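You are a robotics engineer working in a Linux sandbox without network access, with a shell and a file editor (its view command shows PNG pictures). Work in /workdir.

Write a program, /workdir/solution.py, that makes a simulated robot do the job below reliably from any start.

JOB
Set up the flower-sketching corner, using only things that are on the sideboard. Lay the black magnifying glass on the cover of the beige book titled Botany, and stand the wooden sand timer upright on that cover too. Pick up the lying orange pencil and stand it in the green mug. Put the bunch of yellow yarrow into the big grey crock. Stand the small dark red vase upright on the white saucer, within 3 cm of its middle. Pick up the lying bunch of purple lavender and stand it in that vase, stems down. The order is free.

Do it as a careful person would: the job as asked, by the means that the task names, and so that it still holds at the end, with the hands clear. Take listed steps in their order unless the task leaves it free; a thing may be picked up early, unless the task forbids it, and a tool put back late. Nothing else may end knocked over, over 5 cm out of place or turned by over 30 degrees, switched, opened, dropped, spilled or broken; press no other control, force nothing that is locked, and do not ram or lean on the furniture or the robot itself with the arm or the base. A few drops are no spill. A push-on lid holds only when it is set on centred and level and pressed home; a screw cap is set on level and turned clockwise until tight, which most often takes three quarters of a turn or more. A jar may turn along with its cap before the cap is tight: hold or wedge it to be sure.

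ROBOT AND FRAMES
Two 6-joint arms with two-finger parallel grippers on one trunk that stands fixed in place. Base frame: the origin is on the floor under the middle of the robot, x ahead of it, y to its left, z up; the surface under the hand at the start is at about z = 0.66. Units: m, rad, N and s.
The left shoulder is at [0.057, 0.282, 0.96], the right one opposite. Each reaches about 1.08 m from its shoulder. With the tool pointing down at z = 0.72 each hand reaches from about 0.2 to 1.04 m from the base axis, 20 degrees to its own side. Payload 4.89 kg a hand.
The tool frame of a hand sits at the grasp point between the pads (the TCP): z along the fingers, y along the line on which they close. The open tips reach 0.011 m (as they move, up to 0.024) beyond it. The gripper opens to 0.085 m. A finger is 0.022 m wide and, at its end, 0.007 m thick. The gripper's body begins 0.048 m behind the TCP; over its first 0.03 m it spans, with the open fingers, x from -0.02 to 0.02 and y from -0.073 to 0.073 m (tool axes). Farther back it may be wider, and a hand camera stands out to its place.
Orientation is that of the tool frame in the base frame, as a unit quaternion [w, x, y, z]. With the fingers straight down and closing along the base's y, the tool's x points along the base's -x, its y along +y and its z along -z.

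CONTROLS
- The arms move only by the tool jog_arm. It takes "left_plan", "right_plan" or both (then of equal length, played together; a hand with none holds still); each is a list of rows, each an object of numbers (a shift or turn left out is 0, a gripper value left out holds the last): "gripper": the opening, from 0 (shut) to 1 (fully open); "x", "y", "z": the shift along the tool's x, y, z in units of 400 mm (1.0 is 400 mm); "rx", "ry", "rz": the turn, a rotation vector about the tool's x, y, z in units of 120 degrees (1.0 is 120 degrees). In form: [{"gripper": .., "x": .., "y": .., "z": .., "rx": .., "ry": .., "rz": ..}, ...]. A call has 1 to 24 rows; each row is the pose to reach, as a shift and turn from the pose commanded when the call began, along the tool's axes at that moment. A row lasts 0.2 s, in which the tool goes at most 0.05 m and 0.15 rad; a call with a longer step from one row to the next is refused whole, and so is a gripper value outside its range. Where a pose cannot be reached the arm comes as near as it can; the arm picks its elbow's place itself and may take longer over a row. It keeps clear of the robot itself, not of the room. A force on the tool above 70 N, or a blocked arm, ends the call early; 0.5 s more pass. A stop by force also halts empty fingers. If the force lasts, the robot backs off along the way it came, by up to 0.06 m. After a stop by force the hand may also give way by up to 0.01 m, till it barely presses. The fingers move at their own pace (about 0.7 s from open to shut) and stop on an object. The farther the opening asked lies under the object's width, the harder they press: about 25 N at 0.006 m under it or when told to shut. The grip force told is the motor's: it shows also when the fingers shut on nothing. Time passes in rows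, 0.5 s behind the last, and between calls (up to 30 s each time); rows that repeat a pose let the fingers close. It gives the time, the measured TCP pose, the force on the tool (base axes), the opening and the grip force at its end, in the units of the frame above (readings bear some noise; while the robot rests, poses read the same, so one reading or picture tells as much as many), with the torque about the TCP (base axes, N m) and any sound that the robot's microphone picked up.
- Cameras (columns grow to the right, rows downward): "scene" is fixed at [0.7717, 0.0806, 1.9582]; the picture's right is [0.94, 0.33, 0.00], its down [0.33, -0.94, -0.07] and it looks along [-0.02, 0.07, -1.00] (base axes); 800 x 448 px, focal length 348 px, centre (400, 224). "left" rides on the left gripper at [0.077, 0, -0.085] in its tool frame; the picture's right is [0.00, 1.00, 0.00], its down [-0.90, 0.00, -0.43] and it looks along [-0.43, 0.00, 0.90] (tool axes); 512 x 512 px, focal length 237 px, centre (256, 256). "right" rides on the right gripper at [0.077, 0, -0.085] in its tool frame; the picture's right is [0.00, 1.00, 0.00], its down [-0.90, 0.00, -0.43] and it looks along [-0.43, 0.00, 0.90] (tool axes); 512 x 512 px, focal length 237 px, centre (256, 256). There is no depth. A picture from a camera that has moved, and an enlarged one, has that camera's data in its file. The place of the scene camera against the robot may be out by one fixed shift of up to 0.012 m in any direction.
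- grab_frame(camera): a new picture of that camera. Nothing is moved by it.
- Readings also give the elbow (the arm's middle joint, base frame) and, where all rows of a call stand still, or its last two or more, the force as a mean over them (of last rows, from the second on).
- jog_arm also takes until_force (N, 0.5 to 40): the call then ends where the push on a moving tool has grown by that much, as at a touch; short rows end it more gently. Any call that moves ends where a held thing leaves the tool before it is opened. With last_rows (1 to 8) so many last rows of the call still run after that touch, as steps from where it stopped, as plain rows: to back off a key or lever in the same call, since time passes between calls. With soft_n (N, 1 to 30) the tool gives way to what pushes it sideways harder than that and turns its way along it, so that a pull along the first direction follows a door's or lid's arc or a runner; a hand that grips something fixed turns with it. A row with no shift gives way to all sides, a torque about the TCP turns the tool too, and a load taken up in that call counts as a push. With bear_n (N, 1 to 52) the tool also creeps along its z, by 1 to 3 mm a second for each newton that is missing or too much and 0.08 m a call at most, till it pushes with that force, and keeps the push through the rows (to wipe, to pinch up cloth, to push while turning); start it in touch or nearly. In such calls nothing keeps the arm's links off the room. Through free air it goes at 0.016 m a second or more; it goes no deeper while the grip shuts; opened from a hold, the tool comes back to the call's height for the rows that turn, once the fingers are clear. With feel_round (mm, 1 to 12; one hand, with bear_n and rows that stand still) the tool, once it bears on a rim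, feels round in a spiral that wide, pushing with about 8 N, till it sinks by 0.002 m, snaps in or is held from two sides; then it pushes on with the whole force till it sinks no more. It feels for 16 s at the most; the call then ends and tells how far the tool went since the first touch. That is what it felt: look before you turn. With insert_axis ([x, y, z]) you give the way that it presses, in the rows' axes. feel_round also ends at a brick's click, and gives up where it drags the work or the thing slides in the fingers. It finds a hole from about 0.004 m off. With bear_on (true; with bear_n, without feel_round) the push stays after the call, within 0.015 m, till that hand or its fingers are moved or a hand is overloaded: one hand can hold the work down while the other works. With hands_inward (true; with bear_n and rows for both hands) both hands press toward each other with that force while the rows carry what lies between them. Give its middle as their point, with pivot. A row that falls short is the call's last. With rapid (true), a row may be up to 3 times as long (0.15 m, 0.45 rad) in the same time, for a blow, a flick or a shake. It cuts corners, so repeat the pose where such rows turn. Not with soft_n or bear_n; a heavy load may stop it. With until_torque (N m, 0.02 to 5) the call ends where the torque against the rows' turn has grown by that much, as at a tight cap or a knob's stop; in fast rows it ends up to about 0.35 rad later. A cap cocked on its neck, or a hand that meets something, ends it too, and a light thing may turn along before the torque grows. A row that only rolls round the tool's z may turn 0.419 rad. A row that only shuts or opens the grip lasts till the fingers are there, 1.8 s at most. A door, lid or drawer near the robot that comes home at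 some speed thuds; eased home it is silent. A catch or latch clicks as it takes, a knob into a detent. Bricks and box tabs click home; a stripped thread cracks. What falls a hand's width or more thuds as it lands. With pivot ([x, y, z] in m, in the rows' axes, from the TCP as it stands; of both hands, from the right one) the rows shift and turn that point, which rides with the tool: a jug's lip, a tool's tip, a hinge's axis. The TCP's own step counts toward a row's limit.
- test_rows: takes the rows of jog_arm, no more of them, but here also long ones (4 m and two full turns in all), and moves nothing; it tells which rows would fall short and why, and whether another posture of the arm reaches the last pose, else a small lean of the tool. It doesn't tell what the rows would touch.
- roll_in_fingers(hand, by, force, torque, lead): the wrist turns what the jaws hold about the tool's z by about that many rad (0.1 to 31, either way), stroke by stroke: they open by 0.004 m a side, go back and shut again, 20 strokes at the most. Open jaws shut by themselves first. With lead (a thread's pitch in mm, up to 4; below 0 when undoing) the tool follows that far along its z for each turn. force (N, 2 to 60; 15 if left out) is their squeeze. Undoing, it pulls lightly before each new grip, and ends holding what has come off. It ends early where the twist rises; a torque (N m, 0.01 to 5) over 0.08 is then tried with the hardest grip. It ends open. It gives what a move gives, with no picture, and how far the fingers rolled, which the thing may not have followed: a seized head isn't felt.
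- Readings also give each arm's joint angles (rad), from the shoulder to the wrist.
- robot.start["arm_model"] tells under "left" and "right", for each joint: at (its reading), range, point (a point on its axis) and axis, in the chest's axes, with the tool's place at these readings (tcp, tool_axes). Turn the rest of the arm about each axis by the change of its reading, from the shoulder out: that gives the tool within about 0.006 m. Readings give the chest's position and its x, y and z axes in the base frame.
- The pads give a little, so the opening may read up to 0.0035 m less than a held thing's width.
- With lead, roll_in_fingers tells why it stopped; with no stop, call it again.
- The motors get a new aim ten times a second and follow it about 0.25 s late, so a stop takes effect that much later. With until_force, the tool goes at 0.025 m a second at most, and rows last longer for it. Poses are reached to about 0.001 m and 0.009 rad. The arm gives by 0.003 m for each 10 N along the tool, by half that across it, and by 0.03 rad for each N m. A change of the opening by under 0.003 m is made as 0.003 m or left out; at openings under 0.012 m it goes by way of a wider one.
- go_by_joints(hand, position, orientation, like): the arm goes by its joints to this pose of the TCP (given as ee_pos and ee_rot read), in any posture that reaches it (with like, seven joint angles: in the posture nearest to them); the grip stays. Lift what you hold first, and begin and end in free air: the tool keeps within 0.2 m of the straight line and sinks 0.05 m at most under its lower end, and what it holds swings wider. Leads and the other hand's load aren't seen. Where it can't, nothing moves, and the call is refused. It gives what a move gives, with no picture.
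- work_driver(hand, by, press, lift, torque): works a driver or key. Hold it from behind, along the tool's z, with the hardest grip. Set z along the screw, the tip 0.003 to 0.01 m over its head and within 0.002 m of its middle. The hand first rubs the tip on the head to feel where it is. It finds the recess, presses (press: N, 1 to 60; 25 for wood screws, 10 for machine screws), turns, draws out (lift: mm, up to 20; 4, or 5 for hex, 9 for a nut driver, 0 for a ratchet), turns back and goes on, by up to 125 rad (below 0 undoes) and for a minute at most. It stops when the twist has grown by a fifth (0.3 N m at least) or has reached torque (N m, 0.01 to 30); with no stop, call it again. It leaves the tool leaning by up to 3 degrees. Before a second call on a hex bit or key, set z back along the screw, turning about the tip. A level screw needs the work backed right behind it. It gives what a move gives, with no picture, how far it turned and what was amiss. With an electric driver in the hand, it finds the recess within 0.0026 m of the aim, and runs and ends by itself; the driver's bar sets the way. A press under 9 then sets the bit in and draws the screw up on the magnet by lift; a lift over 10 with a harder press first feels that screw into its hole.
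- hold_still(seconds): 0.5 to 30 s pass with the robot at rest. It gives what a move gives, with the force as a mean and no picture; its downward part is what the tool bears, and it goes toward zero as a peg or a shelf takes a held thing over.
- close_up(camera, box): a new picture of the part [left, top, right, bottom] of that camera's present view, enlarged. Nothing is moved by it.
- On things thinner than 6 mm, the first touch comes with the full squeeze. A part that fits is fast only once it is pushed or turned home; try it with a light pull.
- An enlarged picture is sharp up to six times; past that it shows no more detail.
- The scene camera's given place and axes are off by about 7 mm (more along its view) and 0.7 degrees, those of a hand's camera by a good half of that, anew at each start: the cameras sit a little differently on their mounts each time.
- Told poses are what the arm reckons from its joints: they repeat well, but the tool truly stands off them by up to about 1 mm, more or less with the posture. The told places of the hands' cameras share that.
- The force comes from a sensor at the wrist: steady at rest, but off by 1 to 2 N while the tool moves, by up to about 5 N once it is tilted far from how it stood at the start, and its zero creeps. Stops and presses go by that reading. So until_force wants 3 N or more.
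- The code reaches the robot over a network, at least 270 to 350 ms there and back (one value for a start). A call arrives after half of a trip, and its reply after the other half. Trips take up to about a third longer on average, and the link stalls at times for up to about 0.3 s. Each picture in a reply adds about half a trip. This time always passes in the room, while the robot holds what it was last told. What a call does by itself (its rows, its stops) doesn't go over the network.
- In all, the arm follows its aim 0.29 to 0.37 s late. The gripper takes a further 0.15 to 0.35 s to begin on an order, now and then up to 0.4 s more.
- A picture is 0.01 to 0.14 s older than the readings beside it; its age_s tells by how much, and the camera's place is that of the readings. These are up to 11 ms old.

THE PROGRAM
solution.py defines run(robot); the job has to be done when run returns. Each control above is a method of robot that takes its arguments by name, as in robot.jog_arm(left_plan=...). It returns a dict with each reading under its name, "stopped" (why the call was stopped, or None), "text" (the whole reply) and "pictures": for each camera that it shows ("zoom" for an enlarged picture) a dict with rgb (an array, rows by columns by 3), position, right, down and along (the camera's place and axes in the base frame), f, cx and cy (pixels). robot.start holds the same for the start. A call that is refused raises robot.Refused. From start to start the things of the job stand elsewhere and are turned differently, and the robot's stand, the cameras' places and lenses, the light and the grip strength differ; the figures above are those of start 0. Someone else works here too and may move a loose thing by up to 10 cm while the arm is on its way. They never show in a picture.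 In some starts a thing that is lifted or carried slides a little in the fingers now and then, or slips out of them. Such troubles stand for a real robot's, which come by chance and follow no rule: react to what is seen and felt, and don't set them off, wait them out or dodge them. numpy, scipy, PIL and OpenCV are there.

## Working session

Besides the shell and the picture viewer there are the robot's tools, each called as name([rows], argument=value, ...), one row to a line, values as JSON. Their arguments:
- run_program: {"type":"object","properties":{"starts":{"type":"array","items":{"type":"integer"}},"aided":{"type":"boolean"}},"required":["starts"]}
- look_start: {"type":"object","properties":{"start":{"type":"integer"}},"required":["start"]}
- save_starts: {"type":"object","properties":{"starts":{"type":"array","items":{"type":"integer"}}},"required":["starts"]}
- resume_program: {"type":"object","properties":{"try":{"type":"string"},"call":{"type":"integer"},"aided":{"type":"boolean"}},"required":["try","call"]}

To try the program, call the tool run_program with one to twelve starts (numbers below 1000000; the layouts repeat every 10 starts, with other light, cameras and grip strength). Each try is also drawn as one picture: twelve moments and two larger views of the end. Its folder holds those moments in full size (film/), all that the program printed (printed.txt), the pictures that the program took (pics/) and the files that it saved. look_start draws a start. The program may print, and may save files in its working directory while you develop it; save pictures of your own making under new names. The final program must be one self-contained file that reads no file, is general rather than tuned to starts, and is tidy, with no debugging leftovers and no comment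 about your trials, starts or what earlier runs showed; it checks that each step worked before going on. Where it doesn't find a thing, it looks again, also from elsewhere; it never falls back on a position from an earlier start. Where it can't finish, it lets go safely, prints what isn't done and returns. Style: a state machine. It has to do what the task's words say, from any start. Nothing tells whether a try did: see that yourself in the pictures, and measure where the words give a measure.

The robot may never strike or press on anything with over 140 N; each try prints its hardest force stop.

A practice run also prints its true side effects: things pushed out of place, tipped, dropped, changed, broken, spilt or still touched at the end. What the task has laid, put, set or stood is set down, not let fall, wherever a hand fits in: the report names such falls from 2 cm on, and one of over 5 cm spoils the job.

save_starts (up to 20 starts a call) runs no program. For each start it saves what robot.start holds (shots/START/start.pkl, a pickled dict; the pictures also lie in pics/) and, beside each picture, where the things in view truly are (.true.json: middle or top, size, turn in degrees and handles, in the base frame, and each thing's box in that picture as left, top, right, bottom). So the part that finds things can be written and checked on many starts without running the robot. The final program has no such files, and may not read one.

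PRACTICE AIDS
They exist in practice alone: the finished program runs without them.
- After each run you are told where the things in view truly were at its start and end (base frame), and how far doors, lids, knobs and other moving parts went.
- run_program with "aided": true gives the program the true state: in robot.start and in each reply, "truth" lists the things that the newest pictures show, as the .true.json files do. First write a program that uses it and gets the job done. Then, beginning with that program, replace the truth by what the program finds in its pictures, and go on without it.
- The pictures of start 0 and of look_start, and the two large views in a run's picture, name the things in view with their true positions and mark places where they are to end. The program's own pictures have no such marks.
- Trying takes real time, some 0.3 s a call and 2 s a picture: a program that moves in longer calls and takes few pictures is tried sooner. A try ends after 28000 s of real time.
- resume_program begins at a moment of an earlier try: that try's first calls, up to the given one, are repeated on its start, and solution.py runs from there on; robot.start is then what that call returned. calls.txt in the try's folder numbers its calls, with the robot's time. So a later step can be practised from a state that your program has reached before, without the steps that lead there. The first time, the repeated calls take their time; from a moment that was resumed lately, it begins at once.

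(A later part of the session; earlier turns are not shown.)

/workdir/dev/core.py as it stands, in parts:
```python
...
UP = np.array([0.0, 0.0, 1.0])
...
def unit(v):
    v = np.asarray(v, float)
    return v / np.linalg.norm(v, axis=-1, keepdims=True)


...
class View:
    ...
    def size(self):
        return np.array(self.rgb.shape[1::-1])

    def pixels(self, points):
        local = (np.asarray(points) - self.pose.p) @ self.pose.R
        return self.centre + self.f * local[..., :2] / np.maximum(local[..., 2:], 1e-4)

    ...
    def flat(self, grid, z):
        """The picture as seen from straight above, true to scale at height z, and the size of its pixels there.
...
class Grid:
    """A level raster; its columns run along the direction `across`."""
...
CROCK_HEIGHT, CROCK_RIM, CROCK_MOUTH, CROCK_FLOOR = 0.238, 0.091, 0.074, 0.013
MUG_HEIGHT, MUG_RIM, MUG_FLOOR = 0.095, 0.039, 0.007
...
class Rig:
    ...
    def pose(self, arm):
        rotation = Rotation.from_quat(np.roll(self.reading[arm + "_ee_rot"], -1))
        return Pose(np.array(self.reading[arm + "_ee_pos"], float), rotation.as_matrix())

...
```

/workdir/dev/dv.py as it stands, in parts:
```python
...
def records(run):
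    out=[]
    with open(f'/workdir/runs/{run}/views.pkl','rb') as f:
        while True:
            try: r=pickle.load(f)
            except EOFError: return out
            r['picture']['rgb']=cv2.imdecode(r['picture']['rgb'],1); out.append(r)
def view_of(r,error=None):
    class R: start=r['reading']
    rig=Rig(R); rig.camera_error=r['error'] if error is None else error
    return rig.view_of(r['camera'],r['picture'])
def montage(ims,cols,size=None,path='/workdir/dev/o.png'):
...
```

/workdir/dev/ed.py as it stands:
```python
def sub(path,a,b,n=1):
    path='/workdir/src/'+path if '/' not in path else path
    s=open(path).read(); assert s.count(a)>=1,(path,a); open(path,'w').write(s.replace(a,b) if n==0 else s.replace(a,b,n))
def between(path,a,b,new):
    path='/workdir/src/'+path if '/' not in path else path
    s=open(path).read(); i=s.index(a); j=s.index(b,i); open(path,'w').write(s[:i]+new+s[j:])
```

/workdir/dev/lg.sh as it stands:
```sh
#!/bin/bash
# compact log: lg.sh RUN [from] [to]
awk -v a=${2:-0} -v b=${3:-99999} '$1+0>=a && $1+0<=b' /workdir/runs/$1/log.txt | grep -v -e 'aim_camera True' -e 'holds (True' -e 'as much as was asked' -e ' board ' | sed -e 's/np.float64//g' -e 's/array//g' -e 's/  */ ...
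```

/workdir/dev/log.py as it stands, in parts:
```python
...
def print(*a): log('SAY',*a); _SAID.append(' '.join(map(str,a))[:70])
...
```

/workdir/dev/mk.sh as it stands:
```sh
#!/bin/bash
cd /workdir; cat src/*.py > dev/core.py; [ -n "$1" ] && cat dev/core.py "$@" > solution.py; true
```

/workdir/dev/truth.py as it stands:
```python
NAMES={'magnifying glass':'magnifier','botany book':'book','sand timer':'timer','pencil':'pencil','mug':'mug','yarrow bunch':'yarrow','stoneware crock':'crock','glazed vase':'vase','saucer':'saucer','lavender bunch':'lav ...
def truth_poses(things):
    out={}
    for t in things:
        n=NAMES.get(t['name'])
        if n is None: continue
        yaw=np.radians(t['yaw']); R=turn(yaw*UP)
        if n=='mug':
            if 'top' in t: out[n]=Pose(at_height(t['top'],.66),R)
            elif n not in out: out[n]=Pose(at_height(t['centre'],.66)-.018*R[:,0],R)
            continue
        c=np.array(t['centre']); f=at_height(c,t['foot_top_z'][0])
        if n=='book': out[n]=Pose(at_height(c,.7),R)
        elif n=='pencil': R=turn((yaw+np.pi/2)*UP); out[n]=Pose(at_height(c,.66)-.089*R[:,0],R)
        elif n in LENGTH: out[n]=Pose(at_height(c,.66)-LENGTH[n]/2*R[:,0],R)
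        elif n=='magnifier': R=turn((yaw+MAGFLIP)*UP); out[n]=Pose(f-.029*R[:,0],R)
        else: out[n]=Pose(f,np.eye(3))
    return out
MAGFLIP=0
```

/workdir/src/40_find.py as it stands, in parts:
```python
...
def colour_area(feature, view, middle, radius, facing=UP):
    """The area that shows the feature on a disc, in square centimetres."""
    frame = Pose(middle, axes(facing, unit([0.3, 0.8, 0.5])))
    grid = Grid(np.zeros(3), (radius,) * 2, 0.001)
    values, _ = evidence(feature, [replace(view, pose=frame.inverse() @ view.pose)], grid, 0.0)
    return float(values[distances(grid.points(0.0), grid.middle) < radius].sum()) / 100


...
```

```bash
cd /workdir; for d in runs/07[59]*; do echo -n "${d#*start}: "; grep "area orange" $d/log.txt | awk '{printf "%s:%s ", substr($4,1,1), $6}'; echo; done | paste - - -
cat > /tmp/w3.py <<'E'
exec(open('/workdir/dev/dv.py').read())
ims=[]
for d in sorted(glob.glob('/workdir/runs/07[59]*')):
    run=d.split('/')[-1]; R=records(run)
    ks=[k for k,r in enumerate(R) if r['state']=='review' and r['camera']=='scene']
    r=R[ks[-1]]; v=view_of(r); H=r['things']['mug'][0]
    g=Grid(H,(0.11,0.11),0.001); rgb,_=v.flat(g,H[2]+MUG_HEIGHT); ims.append(rgb)
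montage(ims,6,(220,220))
E
python3 /tmp/w3.py
```

```text
50: s:0.0 l:3.7 s:3.8 	52: s:2.4 s:3.3 	54: s:0.0 s:2.1 s:1.8 
60: s:0.0 l:3.0 s:4.1 	61: s:3.6 s:3.7 	62: s:0.0 s:2.5 s:3.2 
63: l:4.5 s:3.4 	65: s:2.0 s:3.6 	66: s:0.0 l:4.6 s:5.0 
67: s:0.0 l:4.3 s:4.0 	68: s:0.9 s:2.0 	69: s:4.2 s:4.3 
120: s:0.0 l:4.1 s:4.5 	121: s:3.0 s:3.9 	122: s:4.6 s:4.4 
123: l:4.2 s:3.8 	124: s:0.0 r:4.6 s:4.7 	125: s:2.3 s:3.2 
126: s:4.1 s:4.7 	127: s:1.2 s:4.6 	128: s:3.4 s:4.3 
129: s:3.6 s:4.2 	136: s:0.0 l:4.0 s:4.4 	138: s:2.7 s:4.5 
```

View /workdir/dev/o.png

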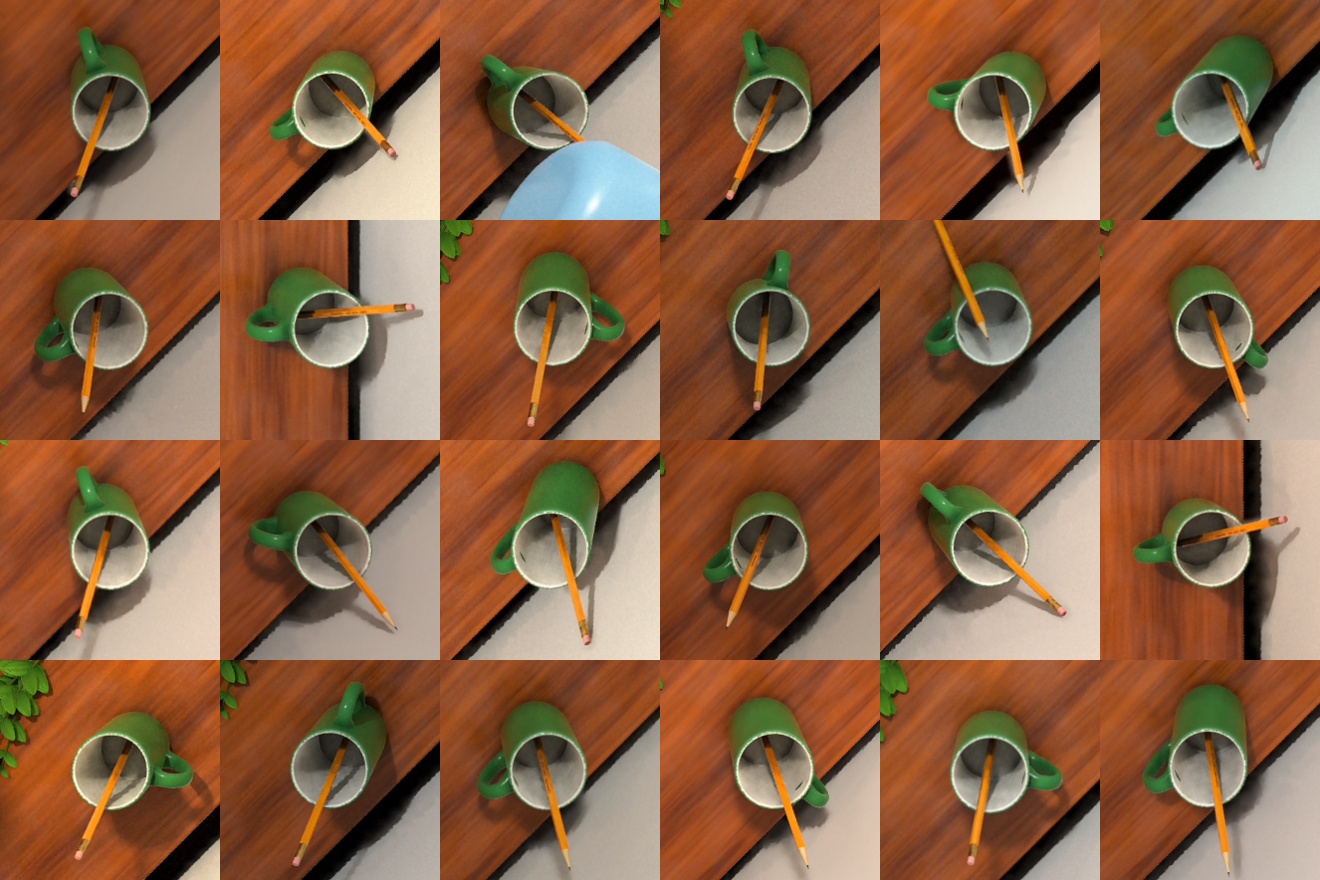

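```bash
cd /workdir; cat > /tmp/e.py <<'E'
exec(open('/workdir/dev/ed.py').read())
between('40_find.py','    feature, height, radius = {"yarrow"','\n\ndef find_clutter','''    mouth = holder.p + {"pencil": MUG_HEIGHT, "yarrow": CROCK_HEIGHT}[name] * UP
    if unit(view.pose.p - mouth)[2] < 0.5:
        return False
    if name == "pencil":
        return colour_area(orange, view, mouth, MUG_RIM - 0.008) > 2.7
    inside, with_rim = (colour_area(yellow, view, mouth, radius) for radius in (CROCK_MOUTH + 0.005, 0.13))
    return inside > 0.8 and with_rim - inside < 2.0
''')
E
python3 /tmp/e.py; bash dev/mk.sh
cat > /tmp/w4.py <<'E'
exec(open('/workdir/dev/dv.py').read())
for d in sorted(glob.glob('/workdir/runs/07[589]*')):
    run=d.split('/')[-1]; R=records(run); print(run[:3],run.split('start')[1],end=': ')
    for k,r in enumerate(R):
        if (r['state']=='check' and r['name']=='yarrow') or (r['state']=='review' and r['camera']=='scene'):
            v=view_of(r); H=r['things']['crock'][0]; m=H+CROCK_HEIGHT*UP
            if r['state']=='review' and not(v.size[0]>0 and np.abs(v.pixels([m])[0]/v.size-0.5).max()<0.2 and r['picture']['f']>600): continue
            if r['camera']=='scene' and r['picture']['f']<600: continue
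            a,b=(colour_area(yellow,v,m,x) for x in (CROCK_MOUTH+.005,.13))
            print(r['state'][0]+r['camera'][0],f'{unit(v.pose.p-m)[2]:.1f} {a:.1f}+{b-a:.1f}',end=' | ')
    print()
E
python3 /tmp/w4.py | paste - -
```

```text
075 50: cr 0.2 0.0+0.0 | cs 0.9 22.5+0.0 | cs 0.9 22.0+0.0 | rs 0.9 21.8+0.0 | 	075 52: cr 0.2 0.0+0.0 | cs 1.0 17.7+0.0 | rs 1.0 17.4+0.0 | 
075 54: cr 0.2 0.0+14.0 | cs 0.8 1.9+0.0 | cs 0.8 1.1+0.0 | rs 0.8 16.1+0.2 | 	075 60: cl 0.2 0.0+0.0 | cs 0.9 12.4+0.0 | rs 0.9 13.6+0.0 | 
075 61: cr 0.2 0.0+18.5 | cs 1.0 15.1+0.6 | rs 1.0 16.1+0.7 | 	075 62: cr 0.4 0.0+0.0 | cs 1.0 17.5+0.0 | rs 1.0 17.8+-0.0 | 
075 63: cr 0.2 0.5+1.4 | cs 0.8 13.7+0.0 | rs 0.8 18.5+-0.0 | 	075 65: cr 0.2 0.0+12.4 | cs 0.9 0.0+10.9 | cr 0.9 0.0+20.3 | cr 0.9 0.0+20.5 | cr 0.8 0.2+23.2 | cr 0.8 0.3+24.2 | 
075 66: cr 0.2 0.0+22.6 | cs 0.9 15.0+0.5 | rs 0.9 15.2+0.5 | 	075 67: cr 0.2 14.1+76.0 | cs 0.8 30.0+5.7 | rs 0.8 30.3+5.7 | 
075 68: cr 0.2 0.0+1.4 | cs 0.9 15.9+0.0 | cs 0.9 14.9+-0.0 | rs 0.9 15.0+0.0 | 	075 69: cr 0.2 0.0+19.4 | cs 0.8 16.1+0.0 | rs 0.8 16.6+0.0 | 
078 100: cl 0.4 1.5+-0.0 | cs 1.0 19.3+0.0 | rs 1.0 19.5+-0.0 | 	078 101: cl 0.3 0.0+0.2 | cs 1.0 19.2+0.2 | rs 1.0 19.1+0.2 | 
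078 102: cl 0.3 1.3+0.0 | cs 0.9 15.4+0.0 | rs 0.9 15.5+0.0 | 	078 103: cl 0.3 6.9+1.8 | cs 0.9 19.5+0.0 | cs 0.9 17.9+-0.0 | rs 0.9 17.9+0.0 | 
078 104: cl 0.4 3.2+3.7 | cs 1.0 19.8+0.1 | cs 1.0 18.5+0.2 | rs 1.0 18.7+0.2 | 	078 105: cl 0.3 0.0+0.0 | cs 0.9 0.2+0.0 | cl 0.9 3.7+0.0 | cl 0.9 3.6+0.0 | rs 0.9 0.8+0.0 | 
078 106: cl 0.3 4.1+1.3 | cs 1.0 18.2+0.4 | rs 1.0 18.1+0.5 | 	078 107: cl 0.3 1.5+2.4 | cs 0.9 18.7+0.0 | rs 0.9 18.7+0.0 | 
078 108: cl 0.3 2.4+6.0 | cs 0.8 9.5+0.0 | rs 0.8 16.1+-0.0 | 	078 109: cl 0.3 7.0+2.7 | cs 1.0 18.2+0.5 | rs 1.0 18.2+0.6 | 
078 110: cl 0.3 0.0+0.0 | cs 0.9 15.7+0.0 | cs 0.9 16.8+0.0 | rs 0.9 16.8+0.0 | 	078 112: cl 0.3 1.4+-0.0 | cs 0.9 21.5+0.0 | rs 0.9 21.6+0.0 | 
079 120: cr 0.3 3.1+0.0 | cs 0.8 15.3+-0.0 | rs 0.8 17.3+-0.0 | 	079 121: cr 0.4 5.8+18.7 | cs 0.8 0.0+0.0 | cr 0.9 13.5+0.2 | cr 0.9 12.5+0.3 | rs 0.8 15.6+0.0 | 
079 122: cr 0.3 0.0+0.0 | cs 0.9 1.8+0.0 | rs 0.9 2.0+0.0 | 	079 123: cr 0.4 5.0+0.0 | cs 0.9 21.7+0.0 | rs 0.9 22.1+0.0 | 
079 124: cr 0.4 8.2+5.0 | cs 0.8 2.2+0.0 | rs 0.8 15.7+0.0 | 	079 125: cr 0.2 0.0+12.9 | cs 0.9 0.3+0.0 | cr 0.9 12.7+0.1 | cr 0.9 12.5+0.1 | rs 0.9 17.8+0.0 | 
079 126: cr 0.3 0.0+0.8 | cs 1.0 15.6+1.6 | rs 1.0 15.6+1.6 | 	079 127: cr 0.3 8.5+0.2 | cs 1.0 19.1+0.5 | rs 1.0 19.2+0.5 | 
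079 128: cr 0.4 4.7+3.7 | cs 0.8 15.5+0.0 | cs 0.8 14.9+0.0 | rs 0.8 16.5+-0.0 | 	079 129: cr 0.4 3.6+20.6 | cs 0.8 0.5+0.0 | cr 0.9 11.6+0.2 | cr 0.9 11.9+0.3 | rs 0.8 15.8+0.0 | 
079 136: cr 0.3 4.6+2.5 | cs 0.9 18.9+-0.0 | cs 0.9 16.8+0.0 | rs 0.9 16.9+0.0 | 	079 138: cr 0.3 0.0+1.4 | cs 0.9 18.3+-0.0 | rs 0.9 18.4+0.0 | 
```

```bash
cd /workdir; sed -i 's/with_rim - inside < 2.0/with_rim - inside < 3.0/' src/40_find.py; cat /tmp/slips.py; python3 /tmp/slips.py $(ls runs | cut -c1-3 | sort -u | awk '$1>=30') 2>&1 | cut -c1-200 | tail -60
```

```text
import sys,glob,re
for b in sys.argv[1:]:
  for d in sorted(glob.glob(f'/workdir/runs/{b}_*')):
    try: L=open(d+'/log.txt').read().split('\n')
    except: continue
    st=name=''; out=[]; hold=''; strength=''; t0=0; low=[]
    for l in L:
        m=re.match(r'\s*([\d.]+) ([A-Z_]+) (\w+) call',l)
        if m: st,name=m[2],m[3]
        m=re.match(r'\s*([\d.]+)\s+plan (\w+)',l)
        if m: hold=m[2]
        m=re.match(r'\s*([\d.]+)\s+grip . 0.0: [\d.]+/([\d.]+)',l)
        if m and not strength: strength=m[2]
        m=re.match(r'\s*([\d.]+)\s+(grip|squeeze)',l)
        if m and st=='GRASP' and 'gripped' not in l: t0=float(m[1])
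        if 'left the tool' in l and 'ODD' in l and st!='RECOVER' and not (st=='SET_DOWN' and 'row 1 ' in l): out.append(f"{hold}:{st[:5]}+{float(l.split()[0])-t0:.0f}")
        m=re.search(r'lower \((?:np.float64\()?([-\d.]+)',l)
        if m and name in('magnifier','timer','vase'): low.append(round(float(m[1])*1000))
    print(d[-11:].replace('start',''),strength,low,*out)
050_40  [] stems:APPRO+473 stems:APPRO+484
051_40  [] stems:APPRO+309
052_23 25.9 [0, 0, 0] lavender:CARRY+4 lavender:GRASP+3
052_28 32.6 [0, 0, -3]
052_31 30.5 [0, 7, -1]
052_35 27.5 [2, 2, -2] heads:CARRY+308
052_40 33.6 [0, 0, -2]
052_42 28.8 [2, 0, -3]
052_44 42.7 [0, 1, 0]
052_46 35.1 [0, 0, -2]
053_46  [] lavender:APPRO+366 lavender:APPRO+434 lavender:APPRO+436 lavender:APPRO+593 lavender:APPRO+608
056_50 45.0 [4, -2, 4] stems:GRASP+3 heads:GRASP+0 heads:GRASP+0 lavender:CARRY+6 lavender:CARRY+12 lavender:CARRY+12
056_51 25.5 [0, 1, -1]
056_52 34.7 [0, 0, -1] magnifier:GRASP+0 heads:CARRY+18 heads:GRASP+0 heads:SET_D+57
056_53 36.7 [0, 0, -1] heads:SET_D+48
056_54 40.3 [0, 0, -1]
056_55 22.3 [6, 1, -2]
056_56 21.6 [0, 0, -2]
056_57 29.4 [0, -1, -3]
056_58 22.2 [0, 0, -2] lavender:SET_D+44
056_59 33.7 [0, -1, -2]
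061_57 29.7 []
062_57  []
064_50  []
075_50 45.0 [0, 0, -2] lavender:GRASP+0
075_52 34.4 [10, -1, -2]
075_54 40.9 [0, 1, -2]
075_60 27.2 [0, 0, -2] yarrow:GRASP+2
075_61 42.0 [3, 1, -3]
075_62 41.0 [0, -1, 0]
075_63 32.7 [0, 0, 0]
075_65 21.3 [2, 2, -2]
075_66 28.8 [0, 0, -2] lavender:SET_D+38
075_67 33.9 [0, -1, -1]
075_68 37.1 [0, -2, -1] magnifier:CARRY+4 lavender:GRASP+0
075_69 21.1 [0, 0, -2]
78_100  []
78_101  []
78_102  []
78_103  []
78_104  []
78_105  []
78_106  []
78_107  []
78_108  []
78_109  []
78_110  []
78_112  []
79_120 26.3 [0, 0, -1]
79_121 41.8 [0, -1, -2] lavender:CARRY+4
79_122 21.0 [0, -1, -2]
79_123 26.1 [0, 0, 0]
79_124 32.3 [0, -1, -2]
79_125 35.9 [3, 0, -2] vase:GRASP+2
79_126 37.9 [0, -1, -2]
79_127 43.7 [0, 0, -1]
79_128 37.9 [0, 0, -2] lavender:SET_D+42
79_129 27.1 [2, 2, -1]
79_136 21.8 [0, 1, -2]
79_138 31.7 [0, 0, -2] lavender:CARRY+4
```

```bash
cd /workdir; bash dev/mk.sh; cp dev/core.py solution.py
```

```text
(no output)
```

run_program(starts=[148,149])

```text
start 148: the program ran to its end; ended at 529 s after 268 calls; force stops 0; side effects: none; picture: runs/080_start148/film.png
truly, at the start (base frame, m): magnifying glass middle [0.691, -0.126, 0.664], turned 154.0 degrees; botany book middle [0.809, -0.272, 0.696], turned -36.0 degrees; sand timer middle [0.879, 0.053, 0.7], turned 141.0 degrees; pencil middle [0.312, 0.127, 0.664], turned 45.0 degrees; mug top [0.443, 0.47, 0.667], turned 152.0 degrees; yarrow bunch middle [0.471, 0.176, 0.678], turned -49.0 degrees; stoneware crock middle [0.938, -0.077, 0.779], turned -45.0 degrees; glazed vase middle [0.788, 0.003, 0.715], turned 177.0 degrees; saucer middle [0.561, -0.022, 0.669], turned 129.0 degrees; lavender bunch middle [0.702, 0.225, 0.671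], turned -25.0 degrees
truly, at the end (base frame, m): magnifying glass middle [0.786, -0.301, 0.704], turned 150.0 degrees; botany book middle [0.809, -0.272, 0.696], turned -36.0 degrees; sand timer middle [0.832, -0.245, 0.74], turned 125.0 degrees; pencil middle [0.446, 0.491, 0.742], turned -59.0 degrees; mug top [0.443, 0.47, 0.667], turned 152.0 degrees; yarrow bunch middle [0.933, -0.077, 0.756], turned -57.0 degrees; stoneware crock middle [0.938, -0.077, 0.779], turned -45.0 degrees; glazed vase middle [0.561, -0.022, 0.72], turned 177.0 degrees; saucer middle [0.561, -0.022, 0.669], turned 129.0 degrees; lavender bunch middle [0.716, 0.243, 0.671], turned -33.0 degrees; red vase top [0.561, -0.022, 0.67], turned 177.0 degrees
grasp: stopped in row 4 (right hand): the held thing left the tool; the commanded pose is now the measured one
grasp: the fingers did not close on the thing as expected
grasp: the fingers did not close on the thing as expected
Not done: the lavender stands in the vase

start 149: the program ran to its end; ended at 478 s after 232 calls; force stops 0; side effects: cut lavender broken; picture: runs/080_start149/film.png
truly, at the start (base frame, m): magnifying glass middle [0.431, -0.107, 0.664], turned 144.0 degrees; botany book middle [0.774, -0.308, 0.696], turned -36.0 degrees; sand timer middle [0.704, 0.071, 0.7], turned 149.0 degrees; pencil middle [0.276, 0.091, 0.664], turned 45.0 degrees; yarrow bunch middle [0.435, 0.141, 0.678], turned -49.0 degrees; stoneware crock middle [0.902, -0.112, 0.779], turned -45.0 degrees; glazed vase middle [0.775, -0.01, 0.715], turned -84.0 degrees; saucer middle [0.552, -0.066, 0.669], turned -48.0 degrees; lavender bunch middle [0.616, 0.25, 0.671], turned -76.0 degrees
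truly, at the end (base frame, m): magnifying glass middle [0.753, -0.337, 0.704], turned 135.0 degrees; botany book middle [0.774, -0.308, 0.696], turned -36.0 degrees; sand timer middle [0.795, -0.28, 0.74], turned 111.0 degrees; pencil middle [0.4, 0.461, 0.742], turned 48.0 degrees; mug top [0.389, 0.442, 0.667], turned 39.0 degrees; yarrow bunch middle [0.895, -0.11, 0.746], turned -166.0 degrees; stoneware crock middle [0.902, -0.112, 0.779], turned -45.0 degrees; glazed vase middle [0.553, -0.064, 0.72], turned -85.0 degrees; saucer middle [0.552, -0.066, 0.669], turned -48.0 degrees; lavender bunch middle [0.549, -0.072, 0.774], turned 64.0 degrees; red vase top [0.553, -0.064, 0.67], turned -85.0 degrees
```

```bash
cd /workdir; ls runs/080_start149 runs/080_start149/pics | head -20; sed -n '168,215p' runs/080_start149/calls.txt | cut -c1-220
```

```text
runs/080_start149:
calls.txt
film
film.png
pics
printed.txt
solution.py

runs/080_start149/pics:
000_left.json
000_left.png
000_right.json
000_right.png
000_scene.json
000_scene.png
008_left.json
008_left.png
011_left.json
011_left.png
013_left.json
168 340.6 s jog_arm
169 343.2 s jog_arm
170 346.2 s jog_arm
171 346.6 s grab_frame
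172 348.6 s jog_arm
173 351.5 s jog_arm
174 351.8 s grab_frame
175 357.3 s jog_arm
176 359.4 s jog_arm
177 363.7 s jog_arm
178 365.3 s jog_arm
179 365.7 s grab_frame
180 367.5 s jog_arm
181 369.5 s jog_arm
182 369.9 s grab_frame
183 373.2 s jog_arm
184 375.7 s jog_arm
185 376.9 s jog_arm
186 377.3 s grab_frame
187 379.6 s jog_arm
188 381.5 s jog_arm
189 383.3 s jog_arm
190 388.6 s jog_arm
191 390.4 s jog_arm
192 396.8 s jog_arm
193 398.1 s jog_arm
194 403.3 s jog_arm
195 403.7 s grab_frame
196 404.3 s close_up
197 407.3 s jog_arm
198 412.1 s jog_arm
199 415.2 s jog_arm
200 416.8 s jog_arm
201 417.2 s grab_frame
202 417.7 s close_up
203 420.7 s jog_arm
204 426.6 s jog_arm
205 428.4 s jog_arm
206 432.3 s jog_arm
207 432.6 s grab_frame
208 434.7 s jog_arm
209 436.9 s jog_arm
210 437.3 s grab_frame
211 437.8 s grab_frame
212 438.4 s close_up
213 440.6 s jog_arm
214 446.5 s jog_arm
215 448.9 s jog_arm
```

View /workdir/runs/080_start149/film.png

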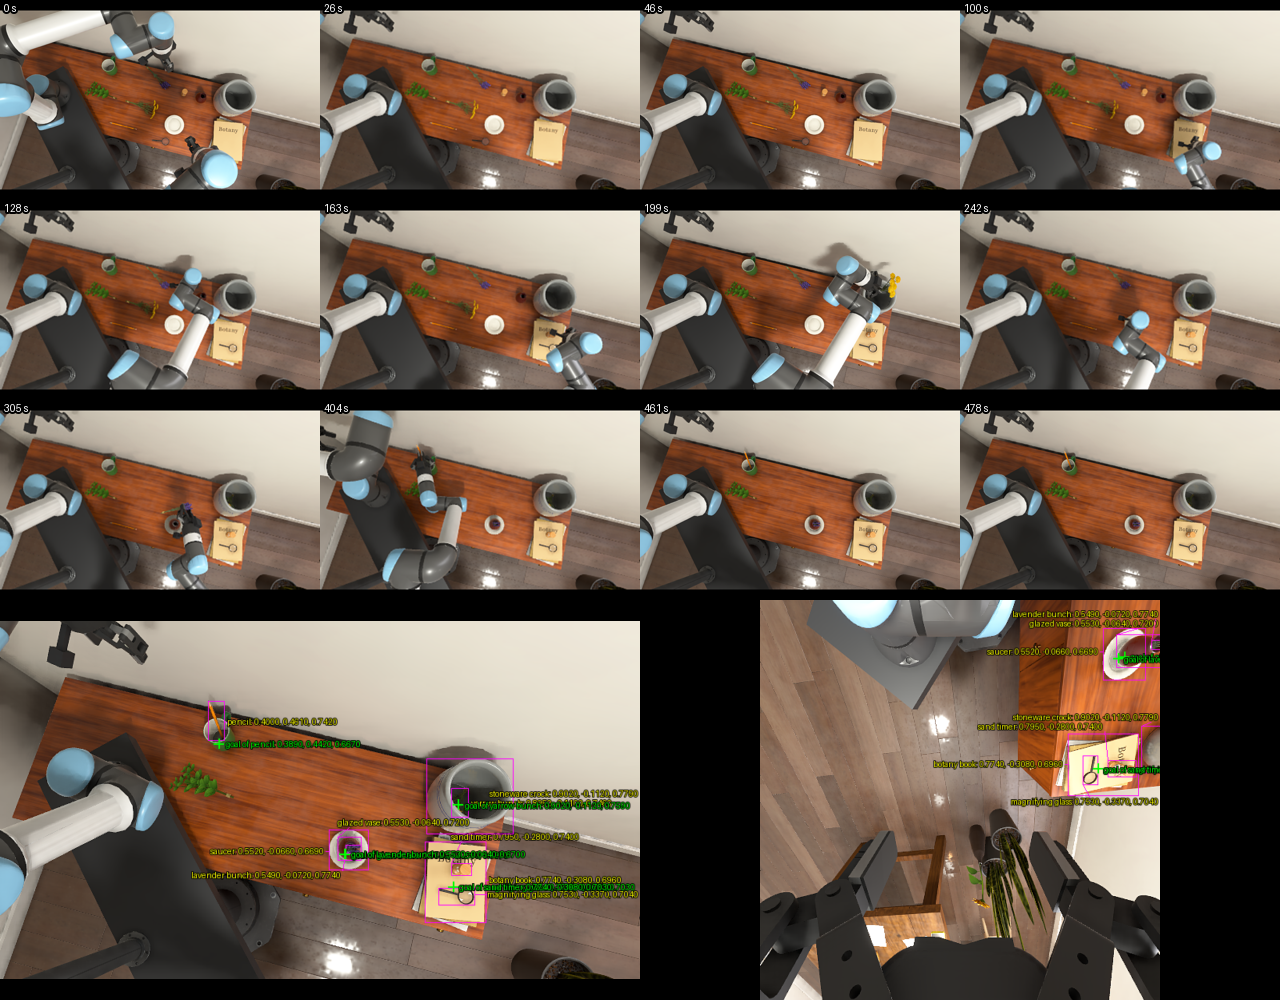

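```bash
cd /workdir; sed -n '128,168p' runs/080_start149/calls.txt | awk '{printf "%s %s %s | ", $1,$2,$4}'; echo; bash dev/mk.sh dev/truth.py dev/log.py
```

```text
128 263.7 jog_arm | 129 264.1 grab_frame | 130 267.5 jog_arm | 131 270.1 jog_arm | 132 271.3 jog_arm | 133 271.6 grab_frame | 134 274.7 jog_arm | 135 276.0 hold_still | 136 277.6 jog_arm | 137 279.5 jog_arm | 138 280.9 hold_still | 139 282.3 jog_arm | 140 284.6 jog_arm | 141 286.0 hold_still | 142 288.1 jog_arm | 143 289.5 jog_arm | 144 290.8 hold_still | 145 292.5 jog_arm | 146 294.2 jog_arm | 147 295.6 hold_still | 148 297.4 jog_arm | 149 299.2 jog_arm | 150 305.2 jog_arm | 151 308.2 jog_arm | 152 310.1 jog_arm | 153 315.9 jog_arm | 154 317.5 jog_arm | 155 317.9 grab_frame | 156 318.4 close_up | 157 320.8 jog_arm | 158 325.6 jog_arm | 159 326.0 grab_frame | 160 326.5 close_up | 161 329.3 jog_arm | 162 329.6 grab_frame | 163 330.2 close_up | 164 332.0 jog_arm | 165 332.3 grab_frame | 166 332.9 close_up | 167 334.7 jog_arm | 168 340.6 jog_arm | 
```

run_program(starts=[148,149], aided=true)

```text
start 148: the program ran to its end; ended at 623 s after 302 calls; force stops 0; side effects: none; picture: runs/081_start148/film.png
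truly, at the start (base frame, m): magnifying glass middle [0.691, -0.126, 0.664], turned 154.0 degrees; botany book middle [0.809, -0.272, 0.696], turned -36.0 degrees; sand timer middle [0.879, 0.053, 0.7], turned 141.0 degrees; pencil middle [0.312, 0.127, 0.664], turned 45.0 degrees; mug top [0.443, 0.47, 0.667], turned 152.0 degrees; yarrow bunch middle [0.471, 0.176, 0.678], turned -49.0 degrees; stoneware crock middle [0.938, -0.077, 0.779], turned -45.0 degrees; glazed vase middle [0.788, 0.003, 0.715], turned 177.0 degrees; saucer middle [0.561, -0.022, 0.669], turned 129.0 degrees; lavender bunch middle [0.702, 0.225, 0.671], turned -25.0 degrees
truly, at the end (base frame, m): magnifying glass middle [0.788, -0.299, 0.704], turned 150.0 degrees; botany book middle [0.809, -0.272, 0.696], turned -36.0 degrees; sand timer middle [0.831, -0.245, 0.74], turned 125.0 degrees; pencil middle [0.442, 0.491, 0.742], turned -103.0 degrees; mug top [0.443, 0.47, 0.667], turned 152.0 degrees; yarrow bunch middle [0.966, -0.079, 0.764], turned 94.0 degrees; stoneware crock middle [0.938, -0.077, 0.779], turned -45.0 degrees; glazed vase middle [0.559, -0.016, 0.72], turned 165.0 degrees; saucer middle [0.561, -0.022, 0.669], turned 129.0 degrees; lavender bunch middle [0.56, -0.024, 0.781], turned 13.0 degrees; red vase top [0.559, -0.016, 0.67], turned 165.0 degrees; geranium bunch middle [0.01, 0.52, 0.679], turned -45.0 degrees
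grasp: stopped in row 4 (right hand): the held thing left the tool; th | grasp: the fingers did not close on the thing as expected | set_down: the thing has left the fingers | review: no free way for the left arm

start 149: the program ran to its end; ended at 334 s after 157 calls; force stops 0; side effects: red vase tipped; pencil near is still touched; red vase was dropped, not set down; glazed vase was let fall 8 cm into its place; picture: runs/081_start149/film.png
truly, at the start (base frame, m): magnifying glass middle [0.431, -0.107, 0.664], turned 144.0 degrees; botany book middle [0.774, -0.308, 0.696], turned -36.0 degrees; sand timer middle [0.704, 0.071, 0.7], turned 149.0 degrees; pencil middle [0.276, 0.091, 0.664], turned 45.0 degrees; yarrow bunch middle [0.435, 0.141, 0.678], turned -49.0 degrees; stoneware crock middle [0.902, -0.112, 0.779], turned -45.0 degrees; glazed vase middle [0.775, -0.01, 0.715], turned -84.0 degrees; saucer middle [0.552, -0.066, 0.669], turned -48.0 degrees; lavender bunch middle [0.616, 0.25, 0.671], turned -76.0 degrees
truly, at the end (base frame, m): magnifying glass middle [0.754, -0.336, 0.704], turned 135.0 degrees; botany book middle [0.774, -0.307, 0.696], turned -36.0 degrees; sand timer middle [0.797, -0.28, 0.74], turned 123.0 degrees; pencil middle [0.393, 0.459, 0.877], turned -13.0 degrees; yarrow bunch middle [0.916, -0.117, 0.761], turned -133.0 degrees; stoneware crock middle [0.902, -0.112, 0.779], turned -45.0 degrees; glazed vase middle [0.703, -0.081, 0.691], turned -30.0 degrees; saucer middle [0.552, -0.066, 0.669], turned -48.0 degrees; lavender bunch middle [0.616, 0.25, 0.671], turned -76.0 degrees; red vase top [0.737, -0.046, 0.703], turned -30.0 degrees; mug middle [0.403, 0.453, 0.707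], turned 39.0 degrees; mint bunch middle [0.264, 0.341, 0.67], turned 127.0 degrees
grasp: stopped in row 4 (right hand): the held thing left the tool; th | the vase cannot be found | align: the other hand cannot see the pencil's lower end | align: the other hand cannot see the pencil's lower end | align: the other hand cannot see the pencil's lower end | put_back: no free way for the left arm | align: the other hand cannot see the pencil's lower end | align: the other hand cannot see the pencil's lower end | put_back: no free way for the left arm | put_back: no free way for th
```

```bash
cd /workdir; W=150 dev/lg.sh 081_start149 225 400 | grep -v "see \(mug\|vase\)" | head -90
```

```text
 232.3 end approach ([0.775, -0.01, 0.715], -84.0, 0) cpu 0.1
 232.3 GRASP vase call 109
 240.8 grip r 0.0: 34.8/39.8
 242.6 ODD 116 jog_arm ['stopped in row 4 (right hand): the held thing left the tool']
 244.8 end grasp ([0.71, -0.075, 0.695], -42.0, 91) cpu 0.2
 244.8 SAY grasp: stopped in row 4 (right hand): the held thing left the tool; the commanded pose is now the measured one
 244.8 RECOVER vase call 116
 244.8 holds (False, 0.0, 28.1)
 246.8 grip r 62.0: 61.9/0.1
 250.6 end recover ([0.703, -0.081, 0.691], -30.0, 104) cpu 0.0
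 250.6 SEARCH vase call 118
 287.1 SAY the vase cannot be found
 287.1 end search ([0.703, -0.081, 0.691], -30.0, 104) cpu 2.9
 287.1 CHOOSE vase call 136
 287.1 plan pencil right flip 1.0 cost 2.7 lean 0 side -1.0 down [0.3898 0.446 0.7818] cpu 0.5
 287.1 APPROACH pencil call 136
 295.7 see pencil #53x1 0.83/1.00 [0.342 0.026 0.66 ] 135 find_near
 297.9 end approach ([0.276, 0.091, 0.664], 45.0, 90) cpu 0.4
 297.9 GRASP pencil call 141
 299.9 see pencil #54x1 0.85/1.00 [0.342 0.025 0.66 ] 135 match_in_place
 307.1 feel_for_top 0.0001
 307.1 see pencil #55x1 0.82/0.98 [0.342 0.025 0.66 ] 135 match_in_place
 309.6 grip r 0.0: 8.4/39.3
 313.3 end grasp ([0.276, 0.091, 0.734], 45.0, 90) cpu 0.4
 313.3 CARRY pencil call 150
 320.5 end carry ([0.393, 0.459, 0.878], -13.0, 16) cpu 0.1
 320.5 ALIGN pencil call 152
 333.0 see pend #57x1 0.00/0.00 [-0.114 0.016 0. ] -15 sight_lower_end
 333.0 aim_camera False
 333.0 aim_camera False
 333.0 end align ([0.393, 0.459, 0.877], -13.0, 16) cpu 6.0
 333.0 SAY align: the other hand cannot see the pencil's lower end
 333.0 RECOVER pencil call 157
 333.0 end recover ([0.393, 0.459, 0.877], -13.0, 16) cpu 0.0
 333.0 CARRY pencil call 157
 333.0 end carry ([0.393, 0.459, 0.877], -13.0, 16) cpu 0.0
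 333.0 ALIGN pencil call 157
 333.0 aim_camera False
 333.0 aim_camera False
 333.0 aim_camera False
 333.0 end align ([0.393, 0.459, 0.877], -13.0, 16) cpu 6.7
 333.0 SAY align: the other hand cannot see the pencil's lower end
 333.0 RECOVER pencil call 157
 333.0 end recover ([0.393, 0.459, 0.877], -13.0, 16) cpu 0.0
 333.0 CARRY pencil call 157
 333.0 end carry ([0.393, 0.459, 0.877], -13.0, 16) cpu 0.0
 333.0 ALIGN pencil call 157
 333.0 aim_camera False
 333.0 aim_camera False
 333.0 aim_camera False
 333.0 end align ([0.393, 0.459, 0.877], -13.0, 16) cpu 6.8
 333.0 SAY align: the other hand cannot see the pencil's lower end
 333.0 RECOVER pencil call 157
 333.0 end recover ([0.393, 0.459, 0.877], -13.0, 16) cpu 0.0
 333.0 PUT_BACK pencil call 157
 333.0 end put_back ([0.393, 0.459, 0.877], -13.0, 16) cpu 1.0
 333.0 SAY put_back: no free way for the left arm
 333.0 RECOVER pencil call 157
 333.0 end recover ([0.393, 0.459, 0.877], -13.0, 16) cpu 0.0
 333.0 CARRY pencil call 157
 333.0 end carry ([0.393, 0.459, 0.877], -13.0, 16) cpu 0.0
 333.0 ALIGN pencil call 157
 333.0 aim_camera False
 333.0 aim_camera False
 333.0 aim_camera False
 333.0 end align ([0.393, 0.459, 0.877], -13.0, 16) cpu 6.5
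 333.0 SAY align: the other hand cannot see the pencil's lower end
 333.0 RECOVER pencil call 157
 333.0 end recover ([0.393, 0.459, 0.877], -13.0, 16) cpu 0.0
 333.0 CARRY pencil call 157
 333.0 end carry ([0.393, 0.459, 0.877], -13.0, 16) cpu 0.0
 333.0 ALIGN pencil call 157
 333.0 aim_camera False
 333.0 aim_camera False
 333.0 aim_camera False
 333.0 end align ([0.393, 0.459, 0.877], -13.0, 16) cpu 6.7
 333.0 SAY align: the other hand cannot see the pencil's lower end
 333.0 RECOVER pencil call 157
 333.0 end recover ([0.393, 0.459, 0.877], -13.0, 16) cpu 0.0
 333.0 PUT_BACK pencil call 157
 333.0 end put_back ([0.393, 0.459, 0.877], -13.0, 16) cpu 1.0
 333.0 SAY put_back: no free way for the left arm
 333.0 RECOVER pencil call 157
 333.0 end recover ([0.393, 0.459, 0.877], -13.0, 16) cpu 0.0
 333.0 PUT_BACK pencil call 157
 333.0 end put_back ([0.393, 0.459, 0.877], -13.0, 16) cpu 1.1
 333.0 SAY put_back: no free way for the left arm
 333.0 RECOVER pencil call 157
 333.0 end recover ([0.393, 0.459, 0.877], -13.0, 16) cpu 0.0
 333.0 PUT_BACK pencil call 157
```

```bash
cd /workdir; awk '/plan lavender/{f=1} f' runs/081_start148/log.txt | grep -v -e 'aim_camera True' -e 'as much as' | sed -e 's/np.float64//g' -e 's/array//g' -e 's/  */ /g' | cut -c1-150 | head -120
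```

```text
 253.2 plan lavender right flip 1.0 cost 8.7 lean 10 side -1.0 down [ 0.5689 -0.0313 0.8336] cpu 0.1
 253.2 APPROACH lavender call 123
 258.0 see lavender #45x1 0.72/0.93 [0.608 0.27 0.66 ] -25 find_near
 260.5 end approach ([0.702, 0.225, 0.671], -25.0, 2) cpu 0.8
 260.5 GRASP lavender call 127
 262.3 see lavender #46x1 0.72/0.76 [0.607 0.27 0.66 ] -25 match_in_place
 269.6 feel_for_top 0.0007
 269.6 see lavender #47x1 0.70/0.71 [0.608 0.271 0.66 ] -26 match_in_place
 272.2 grip r 43.1: 44.9/5.3
 275.1 grip r 51.1: 51.2/0.1
 276.8 grip r 41.8: 43.5/6.1
 278.1 squeeze_gently 41.8>43.2/6.0
 278.1 ODD 139 jog_arm ['stopped in row 4 (right hand): the held thing left the tool']
 279.5 end grasp ([0.703, 0.226, 0.671], -23.0, 2) cpu 0.5
 279.5 SAY grasp: stopped in row 4 (right hand): the held thing left the tool; the commanded pose is now the measured one
 279.5 RECOVER lavender call 139
 283.3 grip r 38.7: 38.1/0.0
 284.6 holds (False, 0.0381, 0.1)
 286.4 grip r 62.0: 62.1/0.1
 291.4 end recover ([0.703, 0.226, 0.671], -23.0, 2) cpu 0.0
 291.4 SEARCH lavender call 144
 299.6 see lavender #51x4 0.69/1.00 [0.608 0.267 0.66 ] -23 find_anywhere
 299.6 end search ([0.703, 0.226, 0.671], -23.0, 2) cpu 2.4
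 299.6 CHOOSE lavender call 150
 299.6 plan lavender right flip 1.0 cost 9.6 lean 10 side -1.0 down [ 0.5689 -0.0313 0.8336] cpu 0.1
 299.6 APPROACH lavender call 150
 313.5 see lavender #52x1 0.73/0.92 [0.608 0.267 0.66 ] -23 find_near
 315.9 end approach ([0.703, 0.226, 0.671], -23.0, 2) cpu 0.9
 315.9 GRASP lavender call 155
 318.0 see lavender #53x1 0.73/0.76 [0.607 0.268 0.66 ] -23 match_in_place
 325.3 feel_for_top 0.0011
 325.3 see lavender #54x1 0.70/0.70 [0.605 0.269 0.66 ] -23 match_in_place
 327.6 grip r 43.1: 44.0/2.0
 330.6 grip r 50.5: 50.8/0.0
 332.4 grip r 41.2: 42.8/4.2
 335.7 grip r 49.3: 49.1/0.1
 337.1 grip r 40.0: 40.8/2.4
 339.9 grip r 47.1: 47.6/0.1
 341.5 grip r 37.8: 38.8/2.5
 344.9 grip r 45.2: 45.6/0.1
 346.5 grip r 35.9: 36.7/2.0
 349.6 grip r 43.0: 43.2/0.0
 351.4 grip r 33.7: 35.2/4.6
 354.4 grip r 41.7: 41.7/0.1
 354.4 squeeze_gently 41.7>41.7/0.1
 354.4 end grasp ([0.708, 0.234, 0.671], -27.0, 2) cpu 0.5
 354.4 SAY grasp: the fingers did not close on the thing as expected
 354.4 RECOVER lavender call 179
 356.2 grip r 62.0: 61.5/0.0
 361.4 end recover ([0.708, 0.234, 0.671], -27.0, 2) cpu 0.0
 361.4 SEARCH lavender call 181
 369.7 see lavender #58x4 0.68/1.00 [0.616 0.282 0.66 ] -27 find_anywhere
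 369.7 end search ([0.708, 0.234, 0.671], -27.0, 2) cpu 2.4
 369.7 CHOOSE lavender call 187
 369.7 plan lavender right flip 1.0 cost 11.8 lean 13 side -1.0 down [ 0.5679 -0.0351 0.833 ] cpu 0.1
 369.7 APPROACH lavender call 187
 383.3 see lavender #59x1 0.73/0.95 [0.617 0.281 0.66 ] -27 find_near
 385.7 end approach ([0.708, 0.234, 0.671], -27.0, 2) cpu 0.8
 385.7 GRASP lavender call 192
 387.7 see lavender #60x1 0.72/0.76 [0.615 0.284 0.66 ] -28 match_in_place
 395.0 feel_for_top 0.0009
 395.0 see lavender #61x1 0.69/0.70 [0.615 0.285 0.66 ] -28 match_in_place
 397.5 grip r 43.1: 43.2/0.6
 400.5 grip r 49.6: 50.0/0.1
 402.3 grip r 40.3: 41.1/4.7
 405.2 grip r 48.1: 47.9/0.0
 406.9 grip r 38.8: 40.8/4.4
 410.2 grip r 46.4: 46.1/0.0
 411.9 grip r 37.1: 38.4/2.6
 414.8 grip r 44.4: 44.9/0.1
 416.5 grip r 35.1: 37.2/6.4
 419.3 grip r 43.6: 44.0/0.1
 420.9 grip r 34.3: 37.2/6.0
 422.2 squeeze_gently 34.3>37.2/6.5
 425.9 holds (True, 0.0355, 3.8)
 425.9 end grasp ([0.712, 0.241, 0.737], -32.0, 8) cpu 0.5
 425.9 CARRY lavender call 217
 441.7 holds (True, 0.0355, 3.1)
 441.7 end carry ([0.554, -0.021, 0.91], 33.0, 89) cpu 0.1
 441.7 ALIGN lavender call 221
 446.1 see end #63x1 0.41/1.00 [-0.17 -0.015 0. ] 2 sight_lower_end
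 452.3 see end #65x1 0.45/1.00 [-0.173 0.007 0. ] 1 sight_lower_end
 452.3 holds (True, 0.0355, 3.1)
 452.3 see end #65x1 0.41/1.00 [-0.17 -0.015 0. ] 2 sight_lower_end
 452.3 see end #65x1 0.45/1.00 [-0.173 0.007 0. ] 1 sight_lower_end
 452.3 hang 2 shift in tool [-0.6 15.2 11.4] turn 2.3 eyes [(115, (0.29)), (-168, (0.29))]
 452.3 see vase #65x2 0.47/1.00 [ 0.559 -0.017 0.667] 0 find_near
 456.0 see end #67x1 0.46/1.00 [-0.162 -0.001 0. ] 1 sight_lower_end
 456.0 hang 1 shift in tool [ 2.8 0.2 -2. ] turn 0.7 eyes [(-170, (0.3))]
 456.0 see vase #67x1 0.49/1.00 [ 0.56 -0.019 0.667] 0 find_near
 458.7 end align ([0.568, -0.027, 0.91], 28.0, 90) cpu 2.7
 458.7 SET_DOWN lavender call 231
 467.4 ODD 234 jog_arm ['stopped in row 10 (right hand): the held thing left the tool']
 474.0 grip r 31.2: 31.3/0.0
 475.3 holds (False, 0.0313, 0.2)
 475.3 end set_down ([0.564, -0.026, 0.781], 27.0, 90) cpu 0.0
 475.3 SAY set_down: the thing has left the fingers
 475.3 RECOVER lavender call 237
 479.1 grip r 28.1: 28.1/0.0
 480.4 holds (False, 0.0281, 0.1)
 482.0 grip r 62.0: 62.1/0.2
 487.0 end recover ([0.56, -0.024, 0.781], 13.0, 90) cpu 0.0
 487.0 SEARCH lavender call 242
 500.1 see lavender #71x4 0.24/1.00 [0.361 0.292 0.66 ] 122 find_anywhere
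 500.1 see lavender #71x4 0.25/1.00 [0.374 0.287 0.7 ] 129 find_anywhere
 517.7 see lavender #74x7 0.23/1.00 [0.358 0.29 0.66 ] 113 find_anywhere
 517.7 see lavender #74x7 0.20/1.00 [ 0.812 -0.114 0.7 ] -48 find_anywhere
 538.8 see lavender #77x10 0.24/1.00 [0.358 0.29 0.66 ] 113 find_anywhere
 538.8 see lavender #77x10 0.15/1.00 [0.374 0.288 0.7 ] 132 find_anywhere
 538.8 area purple scene #79 1.6
 548.4 grip r 85.0: 85.2/0.2
 550.3 area purple right #81 9.5
 550.3 end search ([0.56, -0.024, 0.781], 13.0, 90) cpu 15.7
 550.3 CHOOSE lavender call 269
 550.3 plan pencil right flip 1.0 cost 2.7 lean 0 side -1.0 down [0.4432 0.476 0.7818] cpu 0.6
 550.3 APPROACH pencil call 269
 558.1 see pencil #82x1 0.84/1.00 [0.375 0.061 0.66 ] 134 find_near
 561.1 end approach ([0.312, 0.127, 0.664], 45.0, 90) cpu 0.5
 561.1 GRASP pencil call 274
 563.1 see pencil #83x1 0.82/1.00 [0.375 0.061 0.66 ] 135 match_in_place
```

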